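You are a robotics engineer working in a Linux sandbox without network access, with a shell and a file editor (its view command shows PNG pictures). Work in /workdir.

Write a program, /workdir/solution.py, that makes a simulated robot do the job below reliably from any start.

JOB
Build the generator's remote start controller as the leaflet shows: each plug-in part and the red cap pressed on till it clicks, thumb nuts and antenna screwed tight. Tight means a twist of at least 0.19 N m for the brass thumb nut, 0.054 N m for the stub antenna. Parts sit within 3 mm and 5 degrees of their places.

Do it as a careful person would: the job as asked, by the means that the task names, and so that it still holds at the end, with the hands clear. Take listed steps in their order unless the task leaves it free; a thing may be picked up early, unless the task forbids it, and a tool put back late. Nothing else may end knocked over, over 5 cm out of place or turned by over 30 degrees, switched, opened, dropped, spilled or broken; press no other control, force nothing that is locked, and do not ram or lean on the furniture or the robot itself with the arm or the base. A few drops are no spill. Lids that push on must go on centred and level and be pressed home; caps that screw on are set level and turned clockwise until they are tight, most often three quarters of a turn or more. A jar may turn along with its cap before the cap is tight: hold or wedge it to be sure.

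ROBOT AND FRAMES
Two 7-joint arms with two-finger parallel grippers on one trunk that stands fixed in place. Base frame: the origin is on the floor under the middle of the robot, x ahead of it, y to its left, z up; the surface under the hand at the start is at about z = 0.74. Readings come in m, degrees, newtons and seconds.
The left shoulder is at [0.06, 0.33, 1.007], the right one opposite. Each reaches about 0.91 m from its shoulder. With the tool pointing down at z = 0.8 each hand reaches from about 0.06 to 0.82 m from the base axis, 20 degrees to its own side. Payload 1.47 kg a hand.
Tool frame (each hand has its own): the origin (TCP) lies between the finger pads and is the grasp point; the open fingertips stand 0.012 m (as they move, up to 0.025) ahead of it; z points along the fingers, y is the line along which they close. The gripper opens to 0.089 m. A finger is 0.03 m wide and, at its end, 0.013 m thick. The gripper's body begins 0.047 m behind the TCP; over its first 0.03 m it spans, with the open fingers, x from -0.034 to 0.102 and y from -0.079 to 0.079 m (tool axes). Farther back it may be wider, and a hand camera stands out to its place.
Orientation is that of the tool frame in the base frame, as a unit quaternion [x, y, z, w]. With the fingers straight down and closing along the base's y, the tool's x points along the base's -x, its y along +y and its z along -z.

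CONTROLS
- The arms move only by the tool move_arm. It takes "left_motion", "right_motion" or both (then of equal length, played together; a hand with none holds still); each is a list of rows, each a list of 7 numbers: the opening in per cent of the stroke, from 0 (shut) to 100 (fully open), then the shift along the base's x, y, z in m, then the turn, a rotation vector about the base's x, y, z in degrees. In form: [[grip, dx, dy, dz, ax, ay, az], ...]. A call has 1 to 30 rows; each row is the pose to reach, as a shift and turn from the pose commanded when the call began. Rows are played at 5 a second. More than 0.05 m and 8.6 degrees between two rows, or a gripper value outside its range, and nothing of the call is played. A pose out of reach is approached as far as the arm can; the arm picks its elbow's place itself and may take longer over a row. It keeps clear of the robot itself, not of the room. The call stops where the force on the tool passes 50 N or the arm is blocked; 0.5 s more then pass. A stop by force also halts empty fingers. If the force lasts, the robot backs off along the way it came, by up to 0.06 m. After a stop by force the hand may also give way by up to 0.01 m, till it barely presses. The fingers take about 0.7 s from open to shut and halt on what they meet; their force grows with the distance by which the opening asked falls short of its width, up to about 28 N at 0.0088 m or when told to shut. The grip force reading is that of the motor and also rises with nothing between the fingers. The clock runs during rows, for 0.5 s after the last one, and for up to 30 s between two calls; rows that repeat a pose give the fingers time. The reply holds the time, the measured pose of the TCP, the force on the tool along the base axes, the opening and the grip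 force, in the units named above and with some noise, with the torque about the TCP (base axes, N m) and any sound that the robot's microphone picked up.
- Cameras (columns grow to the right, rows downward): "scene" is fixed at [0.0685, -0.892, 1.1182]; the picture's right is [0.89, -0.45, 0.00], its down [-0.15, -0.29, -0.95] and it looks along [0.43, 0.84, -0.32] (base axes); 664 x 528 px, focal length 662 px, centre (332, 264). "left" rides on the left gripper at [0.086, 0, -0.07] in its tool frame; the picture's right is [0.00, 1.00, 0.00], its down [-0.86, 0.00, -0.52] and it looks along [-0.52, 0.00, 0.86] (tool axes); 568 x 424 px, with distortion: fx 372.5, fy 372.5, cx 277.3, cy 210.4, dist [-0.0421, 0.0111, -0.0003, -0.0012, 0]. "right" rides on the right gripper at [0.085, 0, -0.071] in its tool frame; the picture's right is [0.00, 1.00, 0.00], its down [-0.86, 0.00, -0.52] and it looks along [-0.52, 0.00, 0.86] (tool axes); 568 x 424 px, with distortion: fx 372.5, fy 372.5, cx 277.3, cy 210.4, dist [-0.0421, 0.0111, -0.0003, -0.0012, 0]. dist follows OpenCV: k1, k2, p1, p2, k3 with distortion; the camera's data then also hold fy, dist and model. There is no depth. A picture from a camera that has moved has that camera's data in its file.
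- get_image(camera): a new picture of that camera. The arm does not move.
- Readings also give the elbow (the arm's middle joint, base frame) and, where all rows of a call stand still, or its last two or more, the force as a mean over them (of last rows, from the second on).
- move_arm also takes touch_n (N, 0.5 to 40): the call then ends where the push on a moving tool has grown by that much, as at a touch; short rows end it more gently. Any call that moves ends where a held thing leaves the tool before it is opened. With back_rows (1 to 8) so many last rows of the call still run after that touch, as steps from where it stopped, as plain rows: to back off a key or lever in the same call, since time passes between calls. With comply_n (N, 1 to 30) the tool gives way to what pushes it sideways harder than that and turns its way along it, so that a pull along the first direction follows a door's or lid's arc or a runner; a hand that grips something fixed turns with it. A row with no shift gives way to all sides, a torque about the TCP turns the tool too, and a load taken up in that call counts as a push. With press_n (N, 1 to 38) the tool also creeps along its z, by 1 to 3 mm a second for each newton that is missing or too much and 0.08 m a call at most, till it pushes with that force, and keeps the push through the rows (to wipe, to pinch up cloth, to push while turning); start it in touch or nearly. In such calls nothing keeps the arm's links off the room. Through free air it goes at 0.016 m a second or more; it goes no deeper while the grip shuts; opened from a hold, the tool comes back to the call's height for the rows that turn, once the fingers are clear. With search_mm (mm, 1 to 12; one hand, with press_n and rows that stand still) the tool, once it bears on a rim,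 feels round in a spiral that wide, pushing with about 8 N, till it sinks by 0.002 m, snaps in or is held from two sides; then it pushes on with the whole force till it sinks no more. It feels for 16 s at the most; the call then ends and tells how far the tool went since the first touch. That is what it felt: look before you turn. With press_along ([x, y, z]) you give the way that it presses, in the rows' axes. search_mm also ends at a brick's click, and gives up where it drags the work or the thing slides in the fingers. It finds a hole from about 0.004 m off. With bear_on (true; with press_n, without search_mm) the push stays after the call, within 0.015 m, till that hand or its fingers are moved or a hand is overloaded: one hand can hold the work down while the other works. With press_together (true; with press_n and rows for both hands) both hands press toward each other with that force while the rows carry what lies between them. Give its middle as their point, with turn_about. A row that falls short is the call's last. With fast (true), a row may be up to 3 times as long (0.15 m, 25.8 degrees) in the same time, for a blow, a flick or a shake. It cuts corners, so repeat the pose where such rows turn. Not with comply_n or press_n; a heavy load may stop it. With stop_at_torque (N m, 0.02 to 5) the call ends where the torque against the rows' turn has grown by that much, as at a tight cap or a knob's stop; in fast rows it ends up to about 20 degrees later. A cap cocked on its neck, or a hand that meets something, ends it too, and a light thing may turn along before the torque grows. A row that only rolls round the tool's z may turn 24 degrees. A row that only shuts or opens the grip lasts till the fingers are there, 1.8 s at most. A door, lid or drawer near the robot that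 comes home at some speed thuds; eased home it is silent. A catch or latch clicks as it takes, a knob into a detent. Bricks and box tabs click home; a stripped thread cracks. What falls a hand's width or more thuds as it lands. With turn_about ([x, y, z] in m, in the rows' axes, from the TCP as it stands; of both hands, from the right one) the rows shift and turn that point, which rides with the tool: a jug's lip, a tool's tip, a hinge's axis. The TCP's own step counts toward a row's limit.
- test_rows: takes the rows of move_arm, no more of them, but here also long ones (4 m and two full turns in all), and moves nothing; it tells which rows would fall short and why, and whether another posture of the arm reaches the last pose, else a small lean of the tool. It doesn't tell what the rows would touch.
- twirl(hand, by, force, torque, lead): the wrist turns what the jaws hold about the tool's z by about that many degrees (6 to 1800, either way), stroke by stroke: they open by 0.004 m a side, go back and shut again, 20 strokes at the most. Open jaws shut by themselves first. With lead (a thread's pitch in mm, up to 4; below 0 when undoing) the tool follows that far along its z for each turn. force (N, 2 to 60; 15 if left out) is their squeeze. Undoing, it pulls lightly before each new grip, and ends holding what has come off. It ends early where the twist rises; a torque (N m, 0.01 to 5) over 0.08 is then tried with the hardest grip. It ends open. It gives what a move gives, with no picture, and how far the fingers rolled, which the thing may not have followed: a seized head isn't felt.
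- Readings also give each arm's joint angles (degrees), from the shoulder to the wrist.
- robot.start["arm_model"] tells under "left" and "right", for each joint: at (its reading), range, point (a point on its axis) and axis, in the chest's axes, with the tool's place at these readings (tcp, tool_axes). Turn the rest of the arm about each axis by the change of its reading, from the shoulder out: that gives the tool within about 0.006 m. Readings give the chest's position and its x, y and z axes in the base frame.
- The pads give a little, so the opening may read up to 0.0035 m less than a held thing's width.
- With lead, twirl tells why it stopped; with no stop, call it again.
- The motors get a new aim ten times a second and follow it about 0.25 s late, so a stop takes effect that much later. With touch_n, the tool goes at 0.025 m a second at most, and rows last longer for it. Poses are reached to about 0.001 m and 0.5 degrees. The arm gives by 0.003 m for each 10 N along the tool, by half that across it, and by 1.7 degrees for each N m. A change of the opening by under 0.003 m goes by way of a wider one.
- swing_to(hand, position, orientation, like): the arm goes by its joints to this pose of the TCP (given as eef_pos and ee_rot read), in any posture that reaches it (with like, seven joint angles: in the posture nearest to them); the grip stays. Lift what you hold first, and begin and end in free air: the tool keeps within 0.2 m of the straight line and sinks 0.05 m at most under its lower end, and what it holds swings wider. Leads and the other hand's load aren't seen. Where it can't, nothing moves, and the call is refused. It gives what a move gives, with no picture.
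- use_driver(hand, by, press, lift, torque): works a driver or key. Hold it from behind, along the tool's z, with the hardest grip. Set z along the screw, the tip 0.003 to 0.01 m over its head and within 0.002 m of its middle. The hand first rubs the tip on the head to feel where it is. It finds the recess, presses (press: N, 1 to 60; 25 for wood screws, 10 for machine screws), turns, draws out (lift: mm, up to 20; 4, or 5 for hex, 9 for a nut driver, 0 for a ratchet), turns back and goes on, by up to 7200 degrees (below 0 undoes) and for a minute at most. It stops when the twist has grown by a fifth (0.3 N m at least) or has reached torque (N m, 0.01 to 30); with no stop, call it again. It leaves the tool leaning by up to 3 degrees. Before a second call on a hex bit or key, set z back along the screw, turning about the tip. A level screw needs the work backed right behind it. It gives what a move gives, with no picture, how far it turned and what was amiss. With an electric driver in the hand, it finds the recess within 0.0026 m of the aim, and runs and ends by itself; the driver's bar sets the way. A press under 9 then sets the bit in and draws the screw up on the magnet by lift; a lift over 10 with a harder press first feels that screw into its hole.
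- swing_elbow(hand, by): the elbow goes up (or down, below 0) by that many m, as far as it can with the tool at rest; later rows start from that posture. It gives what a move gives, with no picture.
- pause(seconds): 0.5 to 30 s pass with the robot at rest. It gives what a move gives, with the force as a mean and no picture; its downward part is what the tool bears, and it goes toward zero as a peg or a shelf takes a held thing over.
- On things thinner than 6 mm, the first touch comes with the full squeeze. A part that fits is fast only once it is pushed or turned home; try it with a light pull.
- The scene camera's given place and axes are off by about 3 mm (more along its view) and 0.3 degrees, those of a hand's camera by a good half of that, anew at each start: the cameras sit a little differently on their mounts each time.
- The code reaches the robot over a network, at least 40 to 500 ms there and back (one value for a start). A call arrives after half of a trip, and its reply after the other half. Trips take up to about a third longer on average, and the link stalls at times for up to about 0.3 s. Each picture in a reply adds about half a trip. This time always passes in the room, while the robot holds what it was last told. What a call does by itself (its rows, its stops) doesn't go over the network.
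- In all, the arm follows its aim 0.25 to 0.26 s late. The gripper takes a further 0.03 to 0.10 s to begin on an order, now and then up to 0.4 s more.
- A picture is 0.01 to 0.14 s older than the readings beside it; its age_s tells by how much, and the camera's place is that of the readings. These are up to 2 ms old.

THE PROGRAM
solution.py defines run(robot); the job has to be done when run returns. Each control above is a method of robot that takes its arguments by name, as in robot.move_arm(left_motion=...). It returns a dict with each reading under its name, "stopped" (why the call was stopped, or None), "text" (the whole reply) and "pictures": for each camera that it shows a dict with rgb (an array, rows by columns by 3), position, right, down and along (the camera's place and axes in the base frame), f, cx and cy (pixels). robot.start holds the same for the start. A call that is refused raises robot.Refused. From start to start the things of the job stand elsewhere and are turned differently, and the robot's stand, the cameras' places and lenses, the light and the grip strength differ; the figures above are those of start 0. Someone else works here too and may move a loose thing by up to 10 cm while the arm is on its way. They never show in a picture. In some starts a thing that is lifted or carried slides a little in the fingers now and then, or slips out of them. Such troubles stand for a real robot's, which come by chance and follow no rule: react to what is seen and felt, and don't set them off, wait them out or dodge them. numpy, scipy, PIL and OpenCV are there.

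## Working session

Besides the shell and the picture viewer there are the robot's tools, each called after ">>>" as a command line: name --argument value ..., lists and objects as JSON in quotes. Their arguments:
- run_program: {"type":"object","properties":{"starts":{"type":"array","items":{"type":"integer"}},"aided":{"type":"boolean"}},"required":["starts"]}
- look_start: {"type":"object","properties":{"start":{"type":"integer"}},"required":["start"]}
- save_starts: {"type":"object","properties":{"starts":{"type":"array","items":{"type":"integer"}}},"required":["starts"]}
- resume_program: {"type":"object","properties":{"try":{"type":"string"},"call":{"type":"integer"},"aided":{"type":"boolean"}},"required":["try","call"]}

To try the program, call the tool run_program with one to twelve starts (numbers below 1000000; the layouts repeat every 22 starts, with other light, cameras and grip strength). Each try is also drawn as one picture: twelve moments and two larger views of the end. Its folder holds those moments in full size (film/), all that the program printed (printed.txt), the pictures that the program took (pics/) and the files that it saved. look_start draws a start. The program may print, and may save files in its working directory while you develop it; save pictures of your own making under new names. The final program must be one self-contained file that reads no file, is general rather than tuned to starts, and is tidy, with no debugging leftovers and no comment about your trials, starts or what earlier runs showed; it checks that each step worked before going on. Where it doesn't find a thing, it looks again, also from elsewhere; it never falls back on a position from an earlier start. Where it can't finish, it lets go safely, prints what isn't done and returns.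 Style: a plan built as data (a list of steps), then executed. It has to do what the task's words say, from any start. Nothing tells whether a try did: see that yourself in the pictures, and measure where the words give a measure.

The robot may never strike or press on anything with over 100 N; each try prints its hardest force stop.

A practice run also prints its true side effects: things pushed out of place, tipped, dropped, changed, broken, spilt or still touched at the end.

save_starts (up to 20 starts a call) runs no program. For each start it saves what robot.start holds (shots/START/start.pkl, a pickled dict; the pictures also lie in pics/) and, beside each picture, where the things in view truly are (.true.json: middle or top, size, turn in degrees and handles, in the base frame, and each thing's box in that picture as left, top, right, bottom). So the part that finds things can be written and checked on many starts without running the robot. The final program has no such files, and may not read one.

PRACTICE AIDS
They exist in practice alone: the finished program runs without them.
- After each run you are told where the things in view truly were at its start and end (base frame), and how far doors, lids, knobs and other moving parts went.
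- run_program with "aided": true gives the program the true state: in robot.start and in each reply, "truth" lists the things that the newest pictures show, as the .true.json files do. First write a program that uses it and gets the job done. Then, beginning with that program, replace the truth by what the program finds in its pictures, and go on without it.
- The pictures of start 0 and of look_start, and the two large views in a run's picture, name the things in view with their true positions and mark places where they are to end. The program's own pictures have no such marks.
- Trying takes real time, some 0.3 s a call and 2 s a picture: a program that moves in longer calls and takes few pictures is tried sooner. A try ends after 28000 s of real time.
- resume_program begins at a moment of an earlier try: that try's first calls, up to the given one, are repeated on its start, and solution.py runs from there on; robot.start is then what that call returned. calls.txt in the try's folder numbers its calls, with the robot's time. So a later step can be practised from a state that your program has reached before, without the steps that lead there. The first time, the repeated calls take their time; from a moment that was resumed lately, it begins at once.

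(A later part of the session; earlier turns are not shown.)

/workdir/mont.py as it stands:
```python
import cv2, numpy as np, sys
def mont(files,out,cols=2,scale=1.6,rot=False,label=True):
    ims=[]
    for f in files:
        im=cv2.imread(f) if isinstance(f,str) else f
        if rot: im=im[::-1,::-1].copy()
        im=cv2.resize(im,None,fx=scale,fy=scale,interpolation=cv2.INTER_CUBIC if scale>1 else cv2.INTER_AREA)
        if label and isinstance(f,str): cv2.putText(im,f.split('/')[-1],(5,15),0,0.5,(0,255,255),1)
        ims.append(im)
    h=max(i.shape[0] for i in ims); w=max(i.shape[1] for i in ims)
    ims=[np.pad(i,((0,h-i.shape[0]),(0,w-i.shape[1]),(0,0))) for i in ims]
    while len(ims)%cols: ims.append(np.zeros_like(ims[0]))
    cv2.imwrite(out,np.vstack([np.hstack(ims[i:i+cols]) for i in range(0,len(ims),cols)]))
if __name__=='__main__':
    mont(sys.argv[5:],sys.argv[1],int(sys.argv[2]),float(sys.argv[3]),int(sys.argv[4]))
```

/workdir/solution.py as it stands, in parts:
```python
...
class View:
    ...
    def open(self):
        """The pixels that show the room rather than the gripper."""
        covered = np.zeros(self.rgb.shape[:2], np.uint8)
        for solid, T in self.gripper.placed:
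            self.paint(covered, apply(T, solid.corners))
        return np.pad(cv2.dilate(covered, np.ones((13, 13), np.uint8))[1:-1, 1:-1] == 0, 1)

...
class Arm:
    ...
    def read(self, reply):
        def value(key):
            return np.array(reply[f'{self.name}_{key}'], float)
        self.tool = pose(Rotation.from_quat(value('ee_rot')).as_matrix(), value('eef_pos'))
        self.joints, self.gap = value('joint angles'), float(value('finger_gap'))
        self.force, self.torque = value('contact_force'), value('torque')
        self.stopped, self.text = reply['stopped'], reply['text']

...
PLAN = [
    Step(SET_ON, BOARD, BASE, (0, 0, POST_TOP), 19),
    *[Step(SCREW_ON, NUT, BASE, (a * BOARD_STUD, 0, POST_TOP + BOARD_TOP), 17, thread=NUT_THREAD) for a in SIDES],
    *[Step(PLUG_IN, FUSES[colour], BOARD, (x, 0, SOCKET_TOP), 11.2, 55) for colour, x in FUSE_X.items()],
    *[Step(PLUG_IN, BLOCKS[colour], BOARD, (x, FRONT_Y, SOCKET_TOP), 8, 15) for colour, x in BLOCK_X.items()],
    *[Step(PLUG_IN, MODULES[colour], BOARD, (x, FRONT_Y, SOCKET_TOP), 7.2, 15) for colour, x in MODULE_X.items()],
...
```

```bash
cd /workdir; cat src/k_station.py src/l_eyes.py
```

```text
# ---------------------------------------------------------------- getting about

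class Station:
    """The robot's two arms and what it knows of the table."""
    RISES = (0, 0.012, 0.03, 0.06, 0.1, 0.15, 0.21)
    SWING_ROOM = 13 * MM
    LOWEST = 28 * MM  # how far above the bare table a load is carried

    def __init__(self, robot):
        self.arms = self.left, self.right = [Arm(robot, name) for name in ('left', 'right')]
        self.table = 0.74
        self.things, self.given_up, self.mirages = [], [], []
        self.mapped = None, None

    def lying(self, *without):
        """The things that no hand holds."""
        return [thing for thing in self.things if thing not in without and all(thing is not arm.load for arm in self.arms)]

    def terrain(self, *without):
        things = self.lying(*without)
        state = [self.table] + [(thing.name, thing.T.tobytes()) for thing in things]
        if state != self.mapped[0]:
            self.mapped = state, Terrain(self.table, things)
        return self.mapped[1]

    def ladder(self, arm, T, joints):
        """The poses straight above one that the arm reaches: each with its rise and posture."""
        poses = np.array([shift(z=rise) @ T for rise in self.RISES])
        postures, reached = arm.kinematics.inverse(poses, joints, rounds=15)
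        return [rung for rung, ok in zip(zip(self.RISES, poses, postures), reached) if ok] or [(0, T, joints)]

    def route(self, arm, target, joints):
        """The lowest two poses, over the tool and over the target, between which the arm swings clear."""
        pairs, narrow = itertools.product(self.ladder(arm, arm.tool, arm.joints), self.ladder(arm, target, joints)), None
        for start, end in sorted(pairs, key=lambda pair: pair[0][0] + pair[1][0]):
            count = 4 + int(np.abs(end[2] - start[2]).max() / 3)
            room = arm.room(self.terrain(), np.linspace(start[2], end[2], count)).min()
            if room >= self.SWING_ROOM:
                return start, end
            if room >= self.SWING_ROOM / 2:
                narrow = start, end
        return narrow

    def approach(self, arm, target, last):
        """Brings the tool to a pose in a posture from which it can go on to the `last` pose."""
        joints = arm.kinematics.inverse(last[None])[0]
        self.travel(arm, target, arm.kinematics.inverse(target[None], joints, rounds=15)[0][0])

    def travel(self, arm, target, joints):
        """Brings the tool to a pose in free air, over whatever is in the way."""
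        self.park(self.right if arm is self.left else self.left)
        if self.go(arm, target, joints):
            return
        if not arm.load:
            self.park(arm)
        if arm.load or not self.go(arm, target, joints):
            raise Trouble('there is no clear way')

    def go(self, arm, target, joints):
        """Gets to a pose by gliding (first, with a load) or by swinging; tells whether it got there."""
        arm.stopped = None
        for way in (self.glide, self.swing) if arm.load else (self.swing, self.glide):
            if way(arm, target, joints):
                if arm.stopped:
                    raise Trouble(f'the {arm.name} arm was stopped on its way')
                if distance(arm.tool, target) < 5 * MM and angle_between(arm.tool, target) < 4:
                    return True
        return False

    def swing(self, arm, target, joints):
        """Rises, swings by the joints and comes down; tells whether there was a clear way."""
        route = self.route(arm, target, joints)
        if not route:
            return False
        (rise, above, _), (drop, over, posture) = route
        if rise:
            arm.move(above)
        try:
            arm.swing(over, posture)
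        except Refusal:
            arm.follow(arm.kinematics.forward(self.between(arm, posture))[0][1:])
        if drop and not arm.stopped:
            arm.move(target)
        return True

    def between(self, arm, joints):
        """The postures on the way of a swing, close enough together to be played as rows."""
        tools = arm.kinematics.forward(np.linspace(arm.joints, joints, 11))[0]
        rows = 10 * np.maximum(angle_between(tools[1:], tools[:-1]) / 6.5, distance(tools[1:], tools[:-1]) / 0.025).max()
        return np.linspace(arm.joints, joints, 3 + int(rows))

    def glide(self, arm, target, joints):
        """Goes straight across, no higher than need be; tells whether there was such a way."""
        terrain, postures = self.terrain(), self.between(arm, joints)
        tools = arm.kinematics.forward(postures)[0]
        tools[:, :3, 3] = np.linspace(arm.tool[:3, 3], target[:3, 3], len(tools))
        tools[[0, -1]] = arm.tool, target
        points = apply(tools, arm.outline())
        lifts = (np.maximum(terrain.height(points, 14) + self.SWING_ROOM, self.table + self.LOWEST) - points[..., 2]).max(1)
        lifts[[0, -1]] = np.maximum(lifts[[0, -1]], 0)
        heights, rows = ndimage.maximum_filter(tools[:, 2, 3] + lifts, 3), np.arange(len(tools))
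        tools[:, 2, 3] = (heights - 0.012 * np.abs(rows[:, None] - rows)).max(1)
        postures, reached = arm.kinematics.inverse(tools, postures, rounds=20)
        if not reached.all() or terrain.room(arm.spine(postures)).min() < self.SWING_ROOM:
            return False
        if distance(arm.tool, tools[0]) > 4 * MM:
            arm.move(tools[0])
        if not arm.stopped:
            arm.follow(tools[1:])
        if not arm.stopped and distance(arm.tool, target) > 2 * MM:
            arm.move(target)
        return True

    def park(self, arm):
        """Takes an arm up and to its own side."""
        rest = pose(rot(Z, -20 * arm.side) @ rot(Y, 180), (0.31, 0.55 * arm.side, self.table + 0.3))
        if distance(arm.tool, rest) > 0.02 and not self.go(arm, rest, arm.kinematics.inverse(rest[None])[0][0]):
            raise Trouble(f'the {arm.name} arm cannot be taken out of the way')

    def look_from(self, arm, poses):
        """A picture from the first of the tool's poses that is clear and within reach."""
        poses = np.array(poses)
        postures, reached = arm.kinematics.inverse(poses)
        for k in np.flatnonzero(reached & (arm.room(self.terrain(), postures) >= self.SWING_ROOM))[:3]:
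            with contextlib.suppress(Trouble):
                self.travel(arm, poses[k], postures[k])
                arm.play(np.zeros((1, 6)))
                return arm.picture()
        return None

    def look_at(self, arm, point, reach, elevation, azimuth):
        """A picture of a point, from as near the given direction as can be."""
        changes = itertools.product((0, -10, 10, -20, 20), (0, -15, 15, -30, 30, -50, 50), (0, 0.04, 0.08))
        changes = sorted(changes, key=lambda c: abs(c[0]) + abs(c[1]) / 2 + 300 * c[2])
        return self.look_from(arm, [arm.looking(point, reach + far, min(elevation + up, 85), azimuth + aside) for up, aside, far in changes])

# ---------------------------------------------------------------- finding things

class Misplaced(Trouble):
    """A thing has to be taken up again."""


class Lost(Misplaced):
    """A thing is not where it was taken to be."""

    def __init__(self, thing):
        super().__init__(f'the {thing.name} is not where it was')
        self.thing = thing


class Eyes(Station):
    """Finds the things on the table and keeps track of them."""
    # points to look at (ahead of the base's middle, and to the arm's side), distances, elevations, and azimuths toward the other side
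    SWEEP = [((-0.04, 0.2), 0.34, 62, 0), ((0.19, 0.2), 0.34, 60, 0), ((0.19, 0.42), 0.34, 60, 0), ((-0.04, 0.42), 0.34, 62, 0),
             ((0.0, 0.36), 0.34, 58, 90), ((0.2, 0.3), 0.33, 55, 70), ((0.16, 0.0), 0.28, 60, 60)]
    SECOND_SWEEP = [((-0.08, 0.1), 0.27, 70, 60), ((-0.05, 0.3), 0.27, 70, -50), ((-0.03, 0.52), 0.3, 65, -50), ((0.25, 0.5), 0.3, 60, -30),
                    ((0.3, 0.3), 0.3, 55, 10), ((0.13, 0.28), 0.27, 75, -40), ((0.28, 0.12), 0.28, 55, 30), ((0.08, 0.08), 0.26, 75, 0)]
    AROUND_BASE = [((0, 0), 0.26, 50, 0), ((0, 0), 0.25, 48, 90), ((0, 0), 0.26, 65, 165), ((0, 0), 0.27, 62, -50)]

    def the(self, kind):
        return next((thing for thing in self.things if thing.kind is kind), None)

    def missing(self):
        """The kinds of the things that have yet to be found."""
        known = collections.Counter(thing.kind for thing in self.things)
        return [kind for kind in (BOARD, COVER, *PARTS) for _ in range(kind.count - known[kind])]

    def nearest_arm(self, point):
        return self.left if point[1] > 0 else self.right

    def on_table(self, points, inset=0.0):
        """Whether points lie over the part of the table that is in front of the leaflet or beside it."""
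        x, y, _ = np.moveaxis(apply(inv(self.the(BASE).T), points), -1, 0)
        inside = (np.abs(x) < 0.6 - inset) & (y > inset - 0.155) & (y < 0.5 - inset)
        if self.the(LEAFLET):
            x, y, _ = np.moveaxis(apply(inv(self.the(LEAFLET).T), points), -1, 0)
            inside &= (y < -inset) | (np.abs(x) > 0.21 + inset)
        return inside

    def sweep(self, arm, stops):
        base = self.the(BASE).centre
        views = [self.look_at(arm, base + (ahead, aside * arm.side, 0), reach, elevation, -azimuth * arm.side)
                 for (ahead, aside), reach, elevation, azimuth in stops]
        return [view for view in views if view]

    def find_base(self):
        views = [arm.first_view for arm in self.arms]
        for arm, x, y in ((self.right, 0.47, -0.03), (self.left, 0.47, 0.15), (self.right, 0.47, -0.2), (self.left, 0.6, 0.0)):
            views += filter(None, [self.look_at(arm, np.array([x, y, self.table]), 0.42, 68, 0)])
            for camera in (self.left.camera, self.right.camera):
                learn_colours(camera, [view for view in views if view.camera is camera])
            T, support = locate_large(BASE, [Evidence(view) for view in views], self.table, GRID[..., 0] > 0)
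            if support > 0.33:
                self.things.append(Thing(BASE, T))
                return views
        raise Trouble('the base was not found')

    def find_large(self, kinds, views):
        evidence = [Evidence(view, self.lying()) for view in views]
        for kind in kinds:
            free = self.on_table(GRID) & (self.terrain().height(GRID, 5) < self.table + 2 * MM)
            T, support = locate_large(kind, evidence, self.table, free)
            if support > 0.25:
                self.things.append(Thing(kind, T))

    def find_missing(self, views, searched):
        """Looks in the pictures for the things that have yet to be found."""
        self.find_large([kind for kind in self.missing() if kind.large], views)
        for dark in (False, True):
            wanted = [kind for kind in self.missing() if not kind.large and (kind.key == 'black') == dark]
            if wanted:
                self.things += find_parts(wanted, views, self.table, self.lying() + self.mirages, searched & self.on_table(GRID))

    def survey(self):
        """Finds the base, corrects the cameras by it, and finds everything else."""
        views = self.find_base()
        base, closest = self.the(BASE), []
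        for arm in (self.right, self.left):
            wide, close = self.sweep(arm, self.SWEEP), self.sweep(arm, self.AROUND_BASE)
            base.T = calibrate(base.shape, base.T, close)
            balance_colours(arm.camera, base, close)
            views += wide
            closest += close
            learn_colours(arm.camera, [view for view in views + close if view.camera is arm.camera])
        self.find_large((BOARD, COVER, LEAFLET, TRAY, PEG_BOARD), views)
        self.find_missing(views + closest, True)
        self.search_everywhere([self.SECOND_SWEEP], 0)

    def search_everywhere(self, sweeps, spared):
        """Goes through some sweeps with both arms till no more than `spared` things are missing."""
        for stops in sweeps:
            if len(self.missing()) > spared:
                self.find_missing([view for arm in sorted(self.arms, key=lambda arm: -arm.tool[0, 3]) for view in self.sweep(arm, stops)], True)

    def search_around(self, point):
        """Looks for a missing thing within a hand's length of a point, and then farther off."""
        arm, count = self.nearest_arm(point), len(self.missing())
        views = []
        for stops in ((0, -70), (50, -130)):
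            views += filter(None, [self.look_at(arm, point, 0.31, 68, azimuth * arm.side) for azimuth in stops])
            self.find_missing(views, np.linalg.norm(GRID[..., :2] - point[:2], axis=2) < 0.16)
            if len(self.missing()) < count:
                return
        self.search_everywhere([self.SWEEP], count - 1)

    def comb_board(self, kind):
        """Looks for a part all over the board by its shape, since its colour may not stand out there."""
        evidence = [Evidence(view, self.lying()) for arm in self.arms for view in self.sweep(arm, self.AROUND_BASE[:2])]
        points = apply(self.the(BOARD).T, MM * np.array([(x, y, SOCKET_TOP) for x in range(-90, 91, 12) for y in range(-60, 61, 12)]))
        ground = firm_ground(self.table, self.lying())
        guesses = [(kind, locate_part(kind, point, evidence, ground, Hull([]), False)) for point in points if evidence]
        self.things += best_guesses(guesses, [kind], self.lying(), 0.25)

    def around(self, thing):
        """What may hide a thing."""
        hull = hull_near(thing.centre, self.lying(thing), thing.shape.radius + 0.04)
        held = [(solid, arm.tool @ arm.hold) for arm in self.arms if arm.load not in (None, thing) for solid in arm.load.shape.opaque]
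        return Hull(hull.placed + held)

    def support(self, thing, T, views):
        """The share of a thing's edges that the pictures show at a pose."""
        found, total = edge_support(thing.shape, T, views, self.around(thing))
        return found / (total + 10)

    def refit_level(self, thing, views):
        """Measures the board or the cover afresh; tells what share of its edges the pictures show."""
        others = self.around(thing)
        poses = [fit_edges(thing.shape, shift(*3.5 * MM * offset) @ thing.T, views, (8, 6, 4, 3, 2, 2), others, LEVEL)
                 for offset in (0 * X, X, -X, Y, -Y)]
        supports = [self.support(thing, T, views) for T in poses]
        thing.T = poses[np.argmax(supports)]
        return max(supports)

    def close_views(self, arm, thing):
        """Pictures of a thing from close by, from the two sides on which it shows best."""
        reach = 0.175 + 0.7 * thing.shape.radius
        points = apply(thing.T, thing.shape.skin.points[::1 + len(thing.shape.skin.points) // 60])
        blocking = Hull([(solid, other.T) for other in self.lying(thing) for solid in other.shape.bulk
                         if np.linalg.norm(other.centre - thing.centre) < other.shape.radius + 0.05])
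        outward = math.degrees(math.atan2(*(thing.centre - arm.kinematics.shoulder)[1::-1]))
        stops = list(itertools.product((52, 68), outward + np.arange(-150, 181, 30)))
        poses = np.array([arm.looking(thing.centre, reach, *stop) for stop in stops])
        postures, reached = arm.kinematics.inverse(poses)
        costs = np.array([3 * blocking.hides(points, (T @ arm.mount)[:3, 3], -MM).mean() for T in poses])
        costs += [elevation / 100 + abs(azimuth - outward) / 600 + 0.5 * (abs(azimuth - outward) > 125) for elevation, azimuth in stops]
        costs[~reached | (arm.room(self.terrain(), postures) < self.SWING_ROOM)] = np.inf
        views = []
        while len(views) < 2 and np.isfinite(costs.min()):
            best = costs.argmin()
            views += filter(None, [self.look_from(arm, poses[[best]])])
            costs += [max(0, 80 - abs((azimuth - stops[best][1] + 180) % 360 - 180)) / 60 for _, azimuth in stops]
            costs[best] = np.inf
        views = views or list(filter(None, [self.look_at(arm, thing.centre, reach + 0.06, 45, outward)]))
        if not views:
            raise Trouble(f'the {thing.name} cannot be looked at')
        return views

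    def neighbours(self, thing, reach):
        """The loose parts that come within a distance of a thing, the nearest first."""
        points = apply(thing.T, thing.shape.outside[::4])
        gaps = {other: np.linalg.norm(apply(other.T, other.shape.outside[::4])[:, None, :2] - points[:, :2], axis=2).min()
                for other in self.lying(thing) if not (other.fitted or other.kind.large) and distance(other.T, thing.T) < 0.3}
        return sorted([other for other in gaps if gaps[other] < reach], key=gaps.get)

    def refit_part(self, thing, views):
        """Measures a part afresh, and makes sure of what it is; tells whether the pictures show it."""
        evidence = [Evidence(view, self.lying(thing)) for view in views]
        under = firm_ground(self.table, self.lying())
        alike = {other.kind: other for other in self.things
                 if other.kind.key == thing.kind.key and not (other.sure or other.fitted or other.kind.large)}
        fits = {kind: locate_part(kind, apply(thing.T, thing.kind.key_point), evidence, under, self.around(thing))
                for kind in [thing.kind] + [kind for kind in alike if not (kind is thing.kind or thing.sure)]}
        kind = max(fits, key=lambda kind: fits[kind].merit * fits[kind].support)
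        if not plausible(fits[kind]):
            return False
        if kind is not thing.kind:
            alike[kind].become(thing.kind)
            thing.become(kind)
        thing.T, thing.sure = fits[kind].T, fits[kind].support > 0.45
        return True

    def inspect(self, thing):
        """Measures a thing from close by, along with the parts next to it."""
        views = self.close_views(self.nearest_arm(thing.centre), thing)
        if thing.kind.large:
            if self.refit_level(thing, views) < 0.3:
                raise Lost(thing)
            return
        for other in self.neighbours(thing, 0.025):
            if all(view.shows(other.centre[None], None, 30)[0] for view in views):
                if not (other.sure and assess(other.shape, other.T, [Evidence(view, self.lying(other)) for view in views]).support > 0.35):
                    self.refit_part(other, views)
        if not self.refit_part(thing, views):
            raise Lost(thing)

    def give_up(self, thing):
        """Forgets a thing; what is given up twice in one place is taken to be something else that looks like it."""
        if not thing.kind.large and self.was_given_up(thing, 10 * MM):
            self.mirages.append(thing)
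        self.things.remove(thing)
        self.given_up.append(thing)

    def was_given_up(self, thing, within=4 * MM):
        """Whether a thing of this kind has gone missing from this very place before."""
        return any(other.kind is thing.kind and np.linalg.norm(other.centre - thing.centre) < within for other in self.given_up)

    def still_there(self, thing, view):
        """Whether a picture shows a thing where it was measured, as far as it can show it."""
        if self.was_given_up(thing):
            return True
        if thing.kind.large:
            return self.support(thing, thing.T, [view]) > 0.25
        fit = assess(thing.shape, thing.T, [Evidence(view, self.lying(thing))])
        return fit.area < 120 or fit.odds > 2.5 or fit.support > 0.23 or plausible(fit, 0.15)
```

```bash
cd /workdir; cat sim.py | head -80; for i in $(seq 1 40); do pgrep -f sim.py >/dev/null || break; sleep 6; done; cut -c1-260 /tmp/s1 | tail -20; echo ----; cut -c1-260 /tmp/s2 | tail -20
```

```text
"""planner-only simulation: python3 sim.py LAYOUT[:seed] ..."""
from dev import *
import traceback
class SimArm(Arm):
    between=0
    def call(s,*a,**k): raise RuntimeError
    def play(s,steps,openings=None,**o):
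        steps=np.asarray(steps,float); Ts=nudge(s.tool,steps); q=s.joints[None]; L=np.r_[[s.tool],Ts]
        assert distance(L[1:],L[:-1]).max()<0.05 and angle_between(L[1:],L[:-1]).max()<8.6,(distance(L[1:],L[:-1]).max(),angle_between(L[1:],L[:-1]).max())
        for T in Ts[3::4]: q,ok=s.kinematics.inverse(T[None],q[0],rounds=4)
        T=Ts[-1]; q,ok=s.kinematics.inverse(T[None],q[0],rounds=15)
        s.stopped=None; s.tool,s.joints=T,q[0]
        if not ok[0] and distance(s.kinematics.forward(q)[0][0],T)>3*MM: s.notes.append('SHORT')
        s.gap=max(s.opening,s.between if s.opening==0 else 0)
    def swing(s,target,joints): s.tool,s.joints,s.stopped=target,joints,None
    def picture(s): return 1
class Sim(Job):
    TRIES=4
    def inspect(s,thing): s.close_views(s.nearest_arm(thing.centre),thing)
    def still_there(s,*a): return True
    def measure_hold(s,arm): s.check_load(arm)
    def take(s,thing,grip):
        grip.arm.between=grip.width
        s.notes.append(f"{thing.name.split()[-1][:3]}{tilt_of(thing.T):.0f}:{grip.arm.name[0]}{180-tilt_of(grip.start@grip.pose):.0f}/{180-tilt_of(grip.goal@grip.pose):.0f} w{grip.width*1e3:.0f} f{grip.firmness:.1f} s{grip.slack*1e3:.0f}")
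        s.count+=1; Job.take(s,thing,grip)
    def slide(s,thing,grip):
        grip.arm.between=grip.width; d=step_between(thing.T@shift(*thing.shape.middle),grip.goal@shift(*thing.shape.middle))
        s.notes.append(f"SLIDE {grip.arm.name[0]}{180-tilt_of(grip.start@grip.pose):.0f} w{grip.width*1e3:.0f} F{grip.firmness:.1f} s{grip.slack*1e3:.0f} by {d[0]*1e3:.0f},{d[1]*1e3:.0f},{d[5]*57.3:.0f}"); Job.slide(s,thing,grip)
    def travel(s,*a):
        try: Job.travel(s,*a)
        except Trouble as e: s.notes.append('TRAVEL:'+str(e)[-12:]+str([x.tool[:3,3].round(2).tolist() for x in s.arms])); raise
    def put_down(s,arm,goal):
        thing=arm.load; Job.put_down(s,arm,goal); k=thing.kind
        down=-goal[2,:3]; rests=[r@sy for r in k.rests for sy in k.symmetries]; r=max(rests,key=lambda r:-r[2,:3]@down)
        R=align(goal[:3,:3]@-r[2,:3],-Z)@goal[:3,:3]; c=apply(goal,k.shape.middle)
        thing.T=shift(c[0],c[1],float(s.terrain(thing).height(c)))@laid_down(k,pose(R)); s.notes.append(f"->({c[0]:.2f},{c[1]:.2f})")
    def start(s,step,grip,depth,force):
        goal=s.aim(step,grip); arm=grip.arm; arm.move(goal@inv(arm.hold)); arm.clicked=True; s.check_load(arm)
        return SimpleNamespace(thing=arm.load,arm=arm,goal=goal,width=arm.gap,turned=1e4,doubtful=False)
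    def check_host(s,step): pass
    def glide(s,arm,*a):
        r=Job.glide(s,arm,*a)
        if not r or not arm.load: s.notes.append(f'GLIDE{int(r)}{int(bool(arm.load))}')
        return r
    def check_place(s,step,placed): placed.thing.T=placed.goal
    def run_down(s,placed,thread,tool,span): s.notes.append(f'span{span} j{placed.arm.joints[6]:.0f}'); return True
    def recover(s,t):
        for a in s.arms: a.load=None
SimArm.twirl=lambda s,*a,**k:(720,False)
import dev; dev.Arm=SimArm
CAL,PARTS_=pickle.load(open('cal.pkl','rb')),pickle.load(open('parts.pkl','rb'))
def world(st,seed):
    r=FakeRobot(); r.start=pickle.load(open(f'shots/{st}/start.pkl','rb')); S=Sim(r)
    S.things=[Thing(BYNAME[n],T) for n,T in CAL[st]['things']+PARTS_[st]]
    rng=np.random.default_rng(seed or 0); base=S.the(BASE).centre
    for k in S.missing():
        S.things.append(Thing(k,shift(-1,0,0)))
    for t in S.things:
        if t.kind.large or not (t.centre[0]<0 or seed and rng.random()<0.5 and t.kind is not ANTENNA): continue
        while True:
            p=np.array([base[0]+rng.uniform(-0.13,0.26),base[1]+rng.uniform(-0.5,0.5),0.74]); rests=[r for r in t.kind.rests if t.kind.footing(-r[2,:3])>1.5*MM or t.kind.round and tilt_of(r)<100 and t.kind is not CAP]
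            T=shift(*p)@laid_down(t.kind,turn(Z,rng.uniform(0,360))@rests[rng.integers(len(rests))])
            if S.terrain(t).height(apply(T,t.shape.outside),3).max()<0.7405: t.T=T; break
    return S
for a in sys.argv[1:]:
    st,_,seed=a.partition(':'); S=world(int(st),int(seed or 0)); t0=time.process_time(); S.count=0; lines=[]
    for k,step in enumerate(PLAN):
        S.notes=S.left.notes=S.right.notes=[]; n=S.count
        import io; buf=io.StringIO()
        try:
            with contextlib.redirect_stdout(buf): S.carry_out(step)
        except Trouble as e: S.notes.append('GAVEUP'); S.recover(None)
        except Exception: print(k,traceback.format_exc()[-420:]); sys.exit()
        tr=buf.getvalue().strip().split('\n')
        weak=any(float(x)<0.55 for x in re.findall(r' f(-?[\d.]+)',' '.join(S.notes)))
        if tr[0] or S.count-n>3 or weak or re.search('SHORT|SLIDE|TRAVEL|GLIDE',' '.join(S.notes)) or os.environ.get('V'): lines.append(f"  {k}: {' '.join(S.notes)[:520]} {set(x.split(': ')[-1] for x in tr if x) or ''}")
    print(a,'base',S.the(BASE).centre[:2].round(2),'takes',S.count,'cpu',round(time.process_time()-t0)); print('\n'.join(lines),flush=True)
import resource; print('maxrss',resource.getrusage(0).ru_maxrss//1024)
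9 base [ 0.49 -0.1 ] takes 31 cpu 242
  3: SLIDE r45 w29 F0.5 s6 by 12,6,0 fus87:r2/2 w29 f1.3 s5 ->(0.42,0.22) fus87:r62/25 w29 f0.8 s6 
  4: blo0:r5/5 w15 f1.4 s6 ->(0.42,0.22) fus87:r42/45 w29 f0.5 s6 
  17: nut90:l30/60 w25 f1.1 s6 GLIDE01 ->(0.42,0.14) nut0:r0/0 w25 f1.7 s6 span46 j-69 
10 base [0.5 0. ] takes 28 cpu 186

----
16 base [0.5  0.05] takes 26 cpu 229
  3: SLIDE r0 w33 F0.0 s3 by 12,0,0 fus87:r32/55 w29 f0.6 s3 
  4: SLIDE r0 w29 F0.6 s2 by -6,-0,50 fus87:l37/50 w29 f0.8 s6 
  10: mod178:l0/0 w36 f1.2 s2 ->(0.52,0.34) mod180:l60/41 w36 f0.4 s6 ->(0.52,0.34) mod79:l34/45 w36 f1.6 s6 ->(0.46,0.34) mod0:l0/0 w26 f1.6 s6 
```

```bash
cd /workdir; head -12 dev.py; env | grep -i -E 'thread|omp|blas'; nproc; uptime; ps aux --sort=-%cpu | head -5 | cut -c1-200; timeout 280 python3 -m cProfile -o /tmp/prof sim.py 10 | cut -c1-200; python3 -c "
import pstats; pstats.Stats('/tmp/prof').sort_stats('tottime').print_stats(10)" | cut -c1-150 | tail -18
```

```text
import json,glob,pickle,time,sys,os
os.environ['OMP_NUM_THREADS']=os.environ['OPENBLAS_NUM_THREADS']='1'
for _f in sorted(glob.glob('/workdir/src/[a-y]_*.py')): exec(compile(open(_f).read(),_f,'exec'))
cv2.setNumThreads(1)
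from mont import mont
np.set_printoptions(precision=3,suppress=True,linewidth=170)
MOUNT0=pose(np.array([[0,1,0],[-0.8563,0,-0.5166],[-0.5166,0,0.8563]]).T,(0.086,0,-0.07))
def load_view(f,cam,gap=89):
    p=json.load(open(f[:-4]+'.json')); p['rgb']=cv2.imread(f)[...,::-1]
    v=View(p,cam); v.name=f
    if 'scene' not in f:
        T=v.stated@inv(MOUNT0); v.gripper=Hull([(s,T) for s in fingers_shape(round(gap)).solids+knuckles(gap)])
2
 03:31:45 up 11:01,  0 users,  load average: 2.21, 1.82, 1.18
USER       PID %CPU %MEM    VSZ   RSS TTY      STAT START   TIME COMMAND
agent    12333 25.0  0.1   7112  4228 ?        R    03:31   0:00 ps aux --sort=-%cpu
agent    12326  3.8  0.0   5708  2780 ?        S    03:31   0:00 bash /dev/fd/3
10 base [0.5 0. ] takes 28 cpu 184

maxrss 276
         21219466 function calls (21202420 primitive calls) in 189.616 seconds

   Ordered by: internal time
   List reduced from 2541 to 10 due to restriction <10>

   ncalls  tottime  percall  cumtime  percall filename:lineno(function)
    38574   33.169    0.001   51.369    0.001 /workdir/src/g_kin.py:16(forward)
     1824   26.097    0.014  127.079    0.070 /workdir/src/g_kin.py:42(inverse)
   284768   13.854    0.000   14.080    0.000 /workdir/src/a_geom.py:50(apply)
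     3000    8.476    0.003   22.677    0.008 /workdir/src/f_terrain.py:84(room)
     2596    7.865    0.003    7.865    0.003 {dilate}
     6111    4.954    0.001    9.390    0.002 /workdir/src/f_terrain.py:76(cells)
   285898    4.849    0.000    4.849    0.000 {method 'reduce' of 'numpy.ufunc' objects}
```

```bash
cd /workdir; pkill -f sim.py; cat > head.txt <<'EOF'
"""Builds the generator's remote start controller.

The things on the table are found by fitting models of them to the hand cameras' pictures. Then the steps of PLAN (at the
end of this file) are carried out in their order; each is checked, and tried again after any trouble.
"""
EOF
cat > clean.sh <<'EOF'
#!/bin/bash
cd /workdir
cat head.txt src/[a-y]_*.py > solution.py
python3 -m py_compile solution.py && wc -l solution.py && md5sum solution.py
EOF
chmod +x clean.sh; ./clean.sh; python3 -m pyflakes solution.py 2>&1 | head; python3 - <<'EOF'
import ast,re
src=open('/workdir/solution.py').read()
t=ast.parse(src)
names=set()
for n in ast.walk(t):
    if isinstance(n,(ast.FunctionDef,ast.ClassDef)): names.add(n.name)
for n in t.body:
    if isinstance(n,ast.Assign):
        for x in ast.walk(n):
            if isinstance(x,ast.Name) and isinstance(x.ctx,ast.Store): names.add(x.id)
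print([n for n in names if len(re.findall(r'\b'+n+r'\b',src))<2])
print(re.findall(r'open\(|truth|pickle|import os',src))
EOF
mkdir -p keep; cp solution.py keep/batch2.py
```

```text
2605 solution.py
eb55951b7331e5b350869a81aab7c184  solution.py
python3.13: No module named pyflakes
['run']
['open(']
```

```bash
cd /workdir; grep -n 'open(' solution.py
```

```text
513:    def open(self):
```

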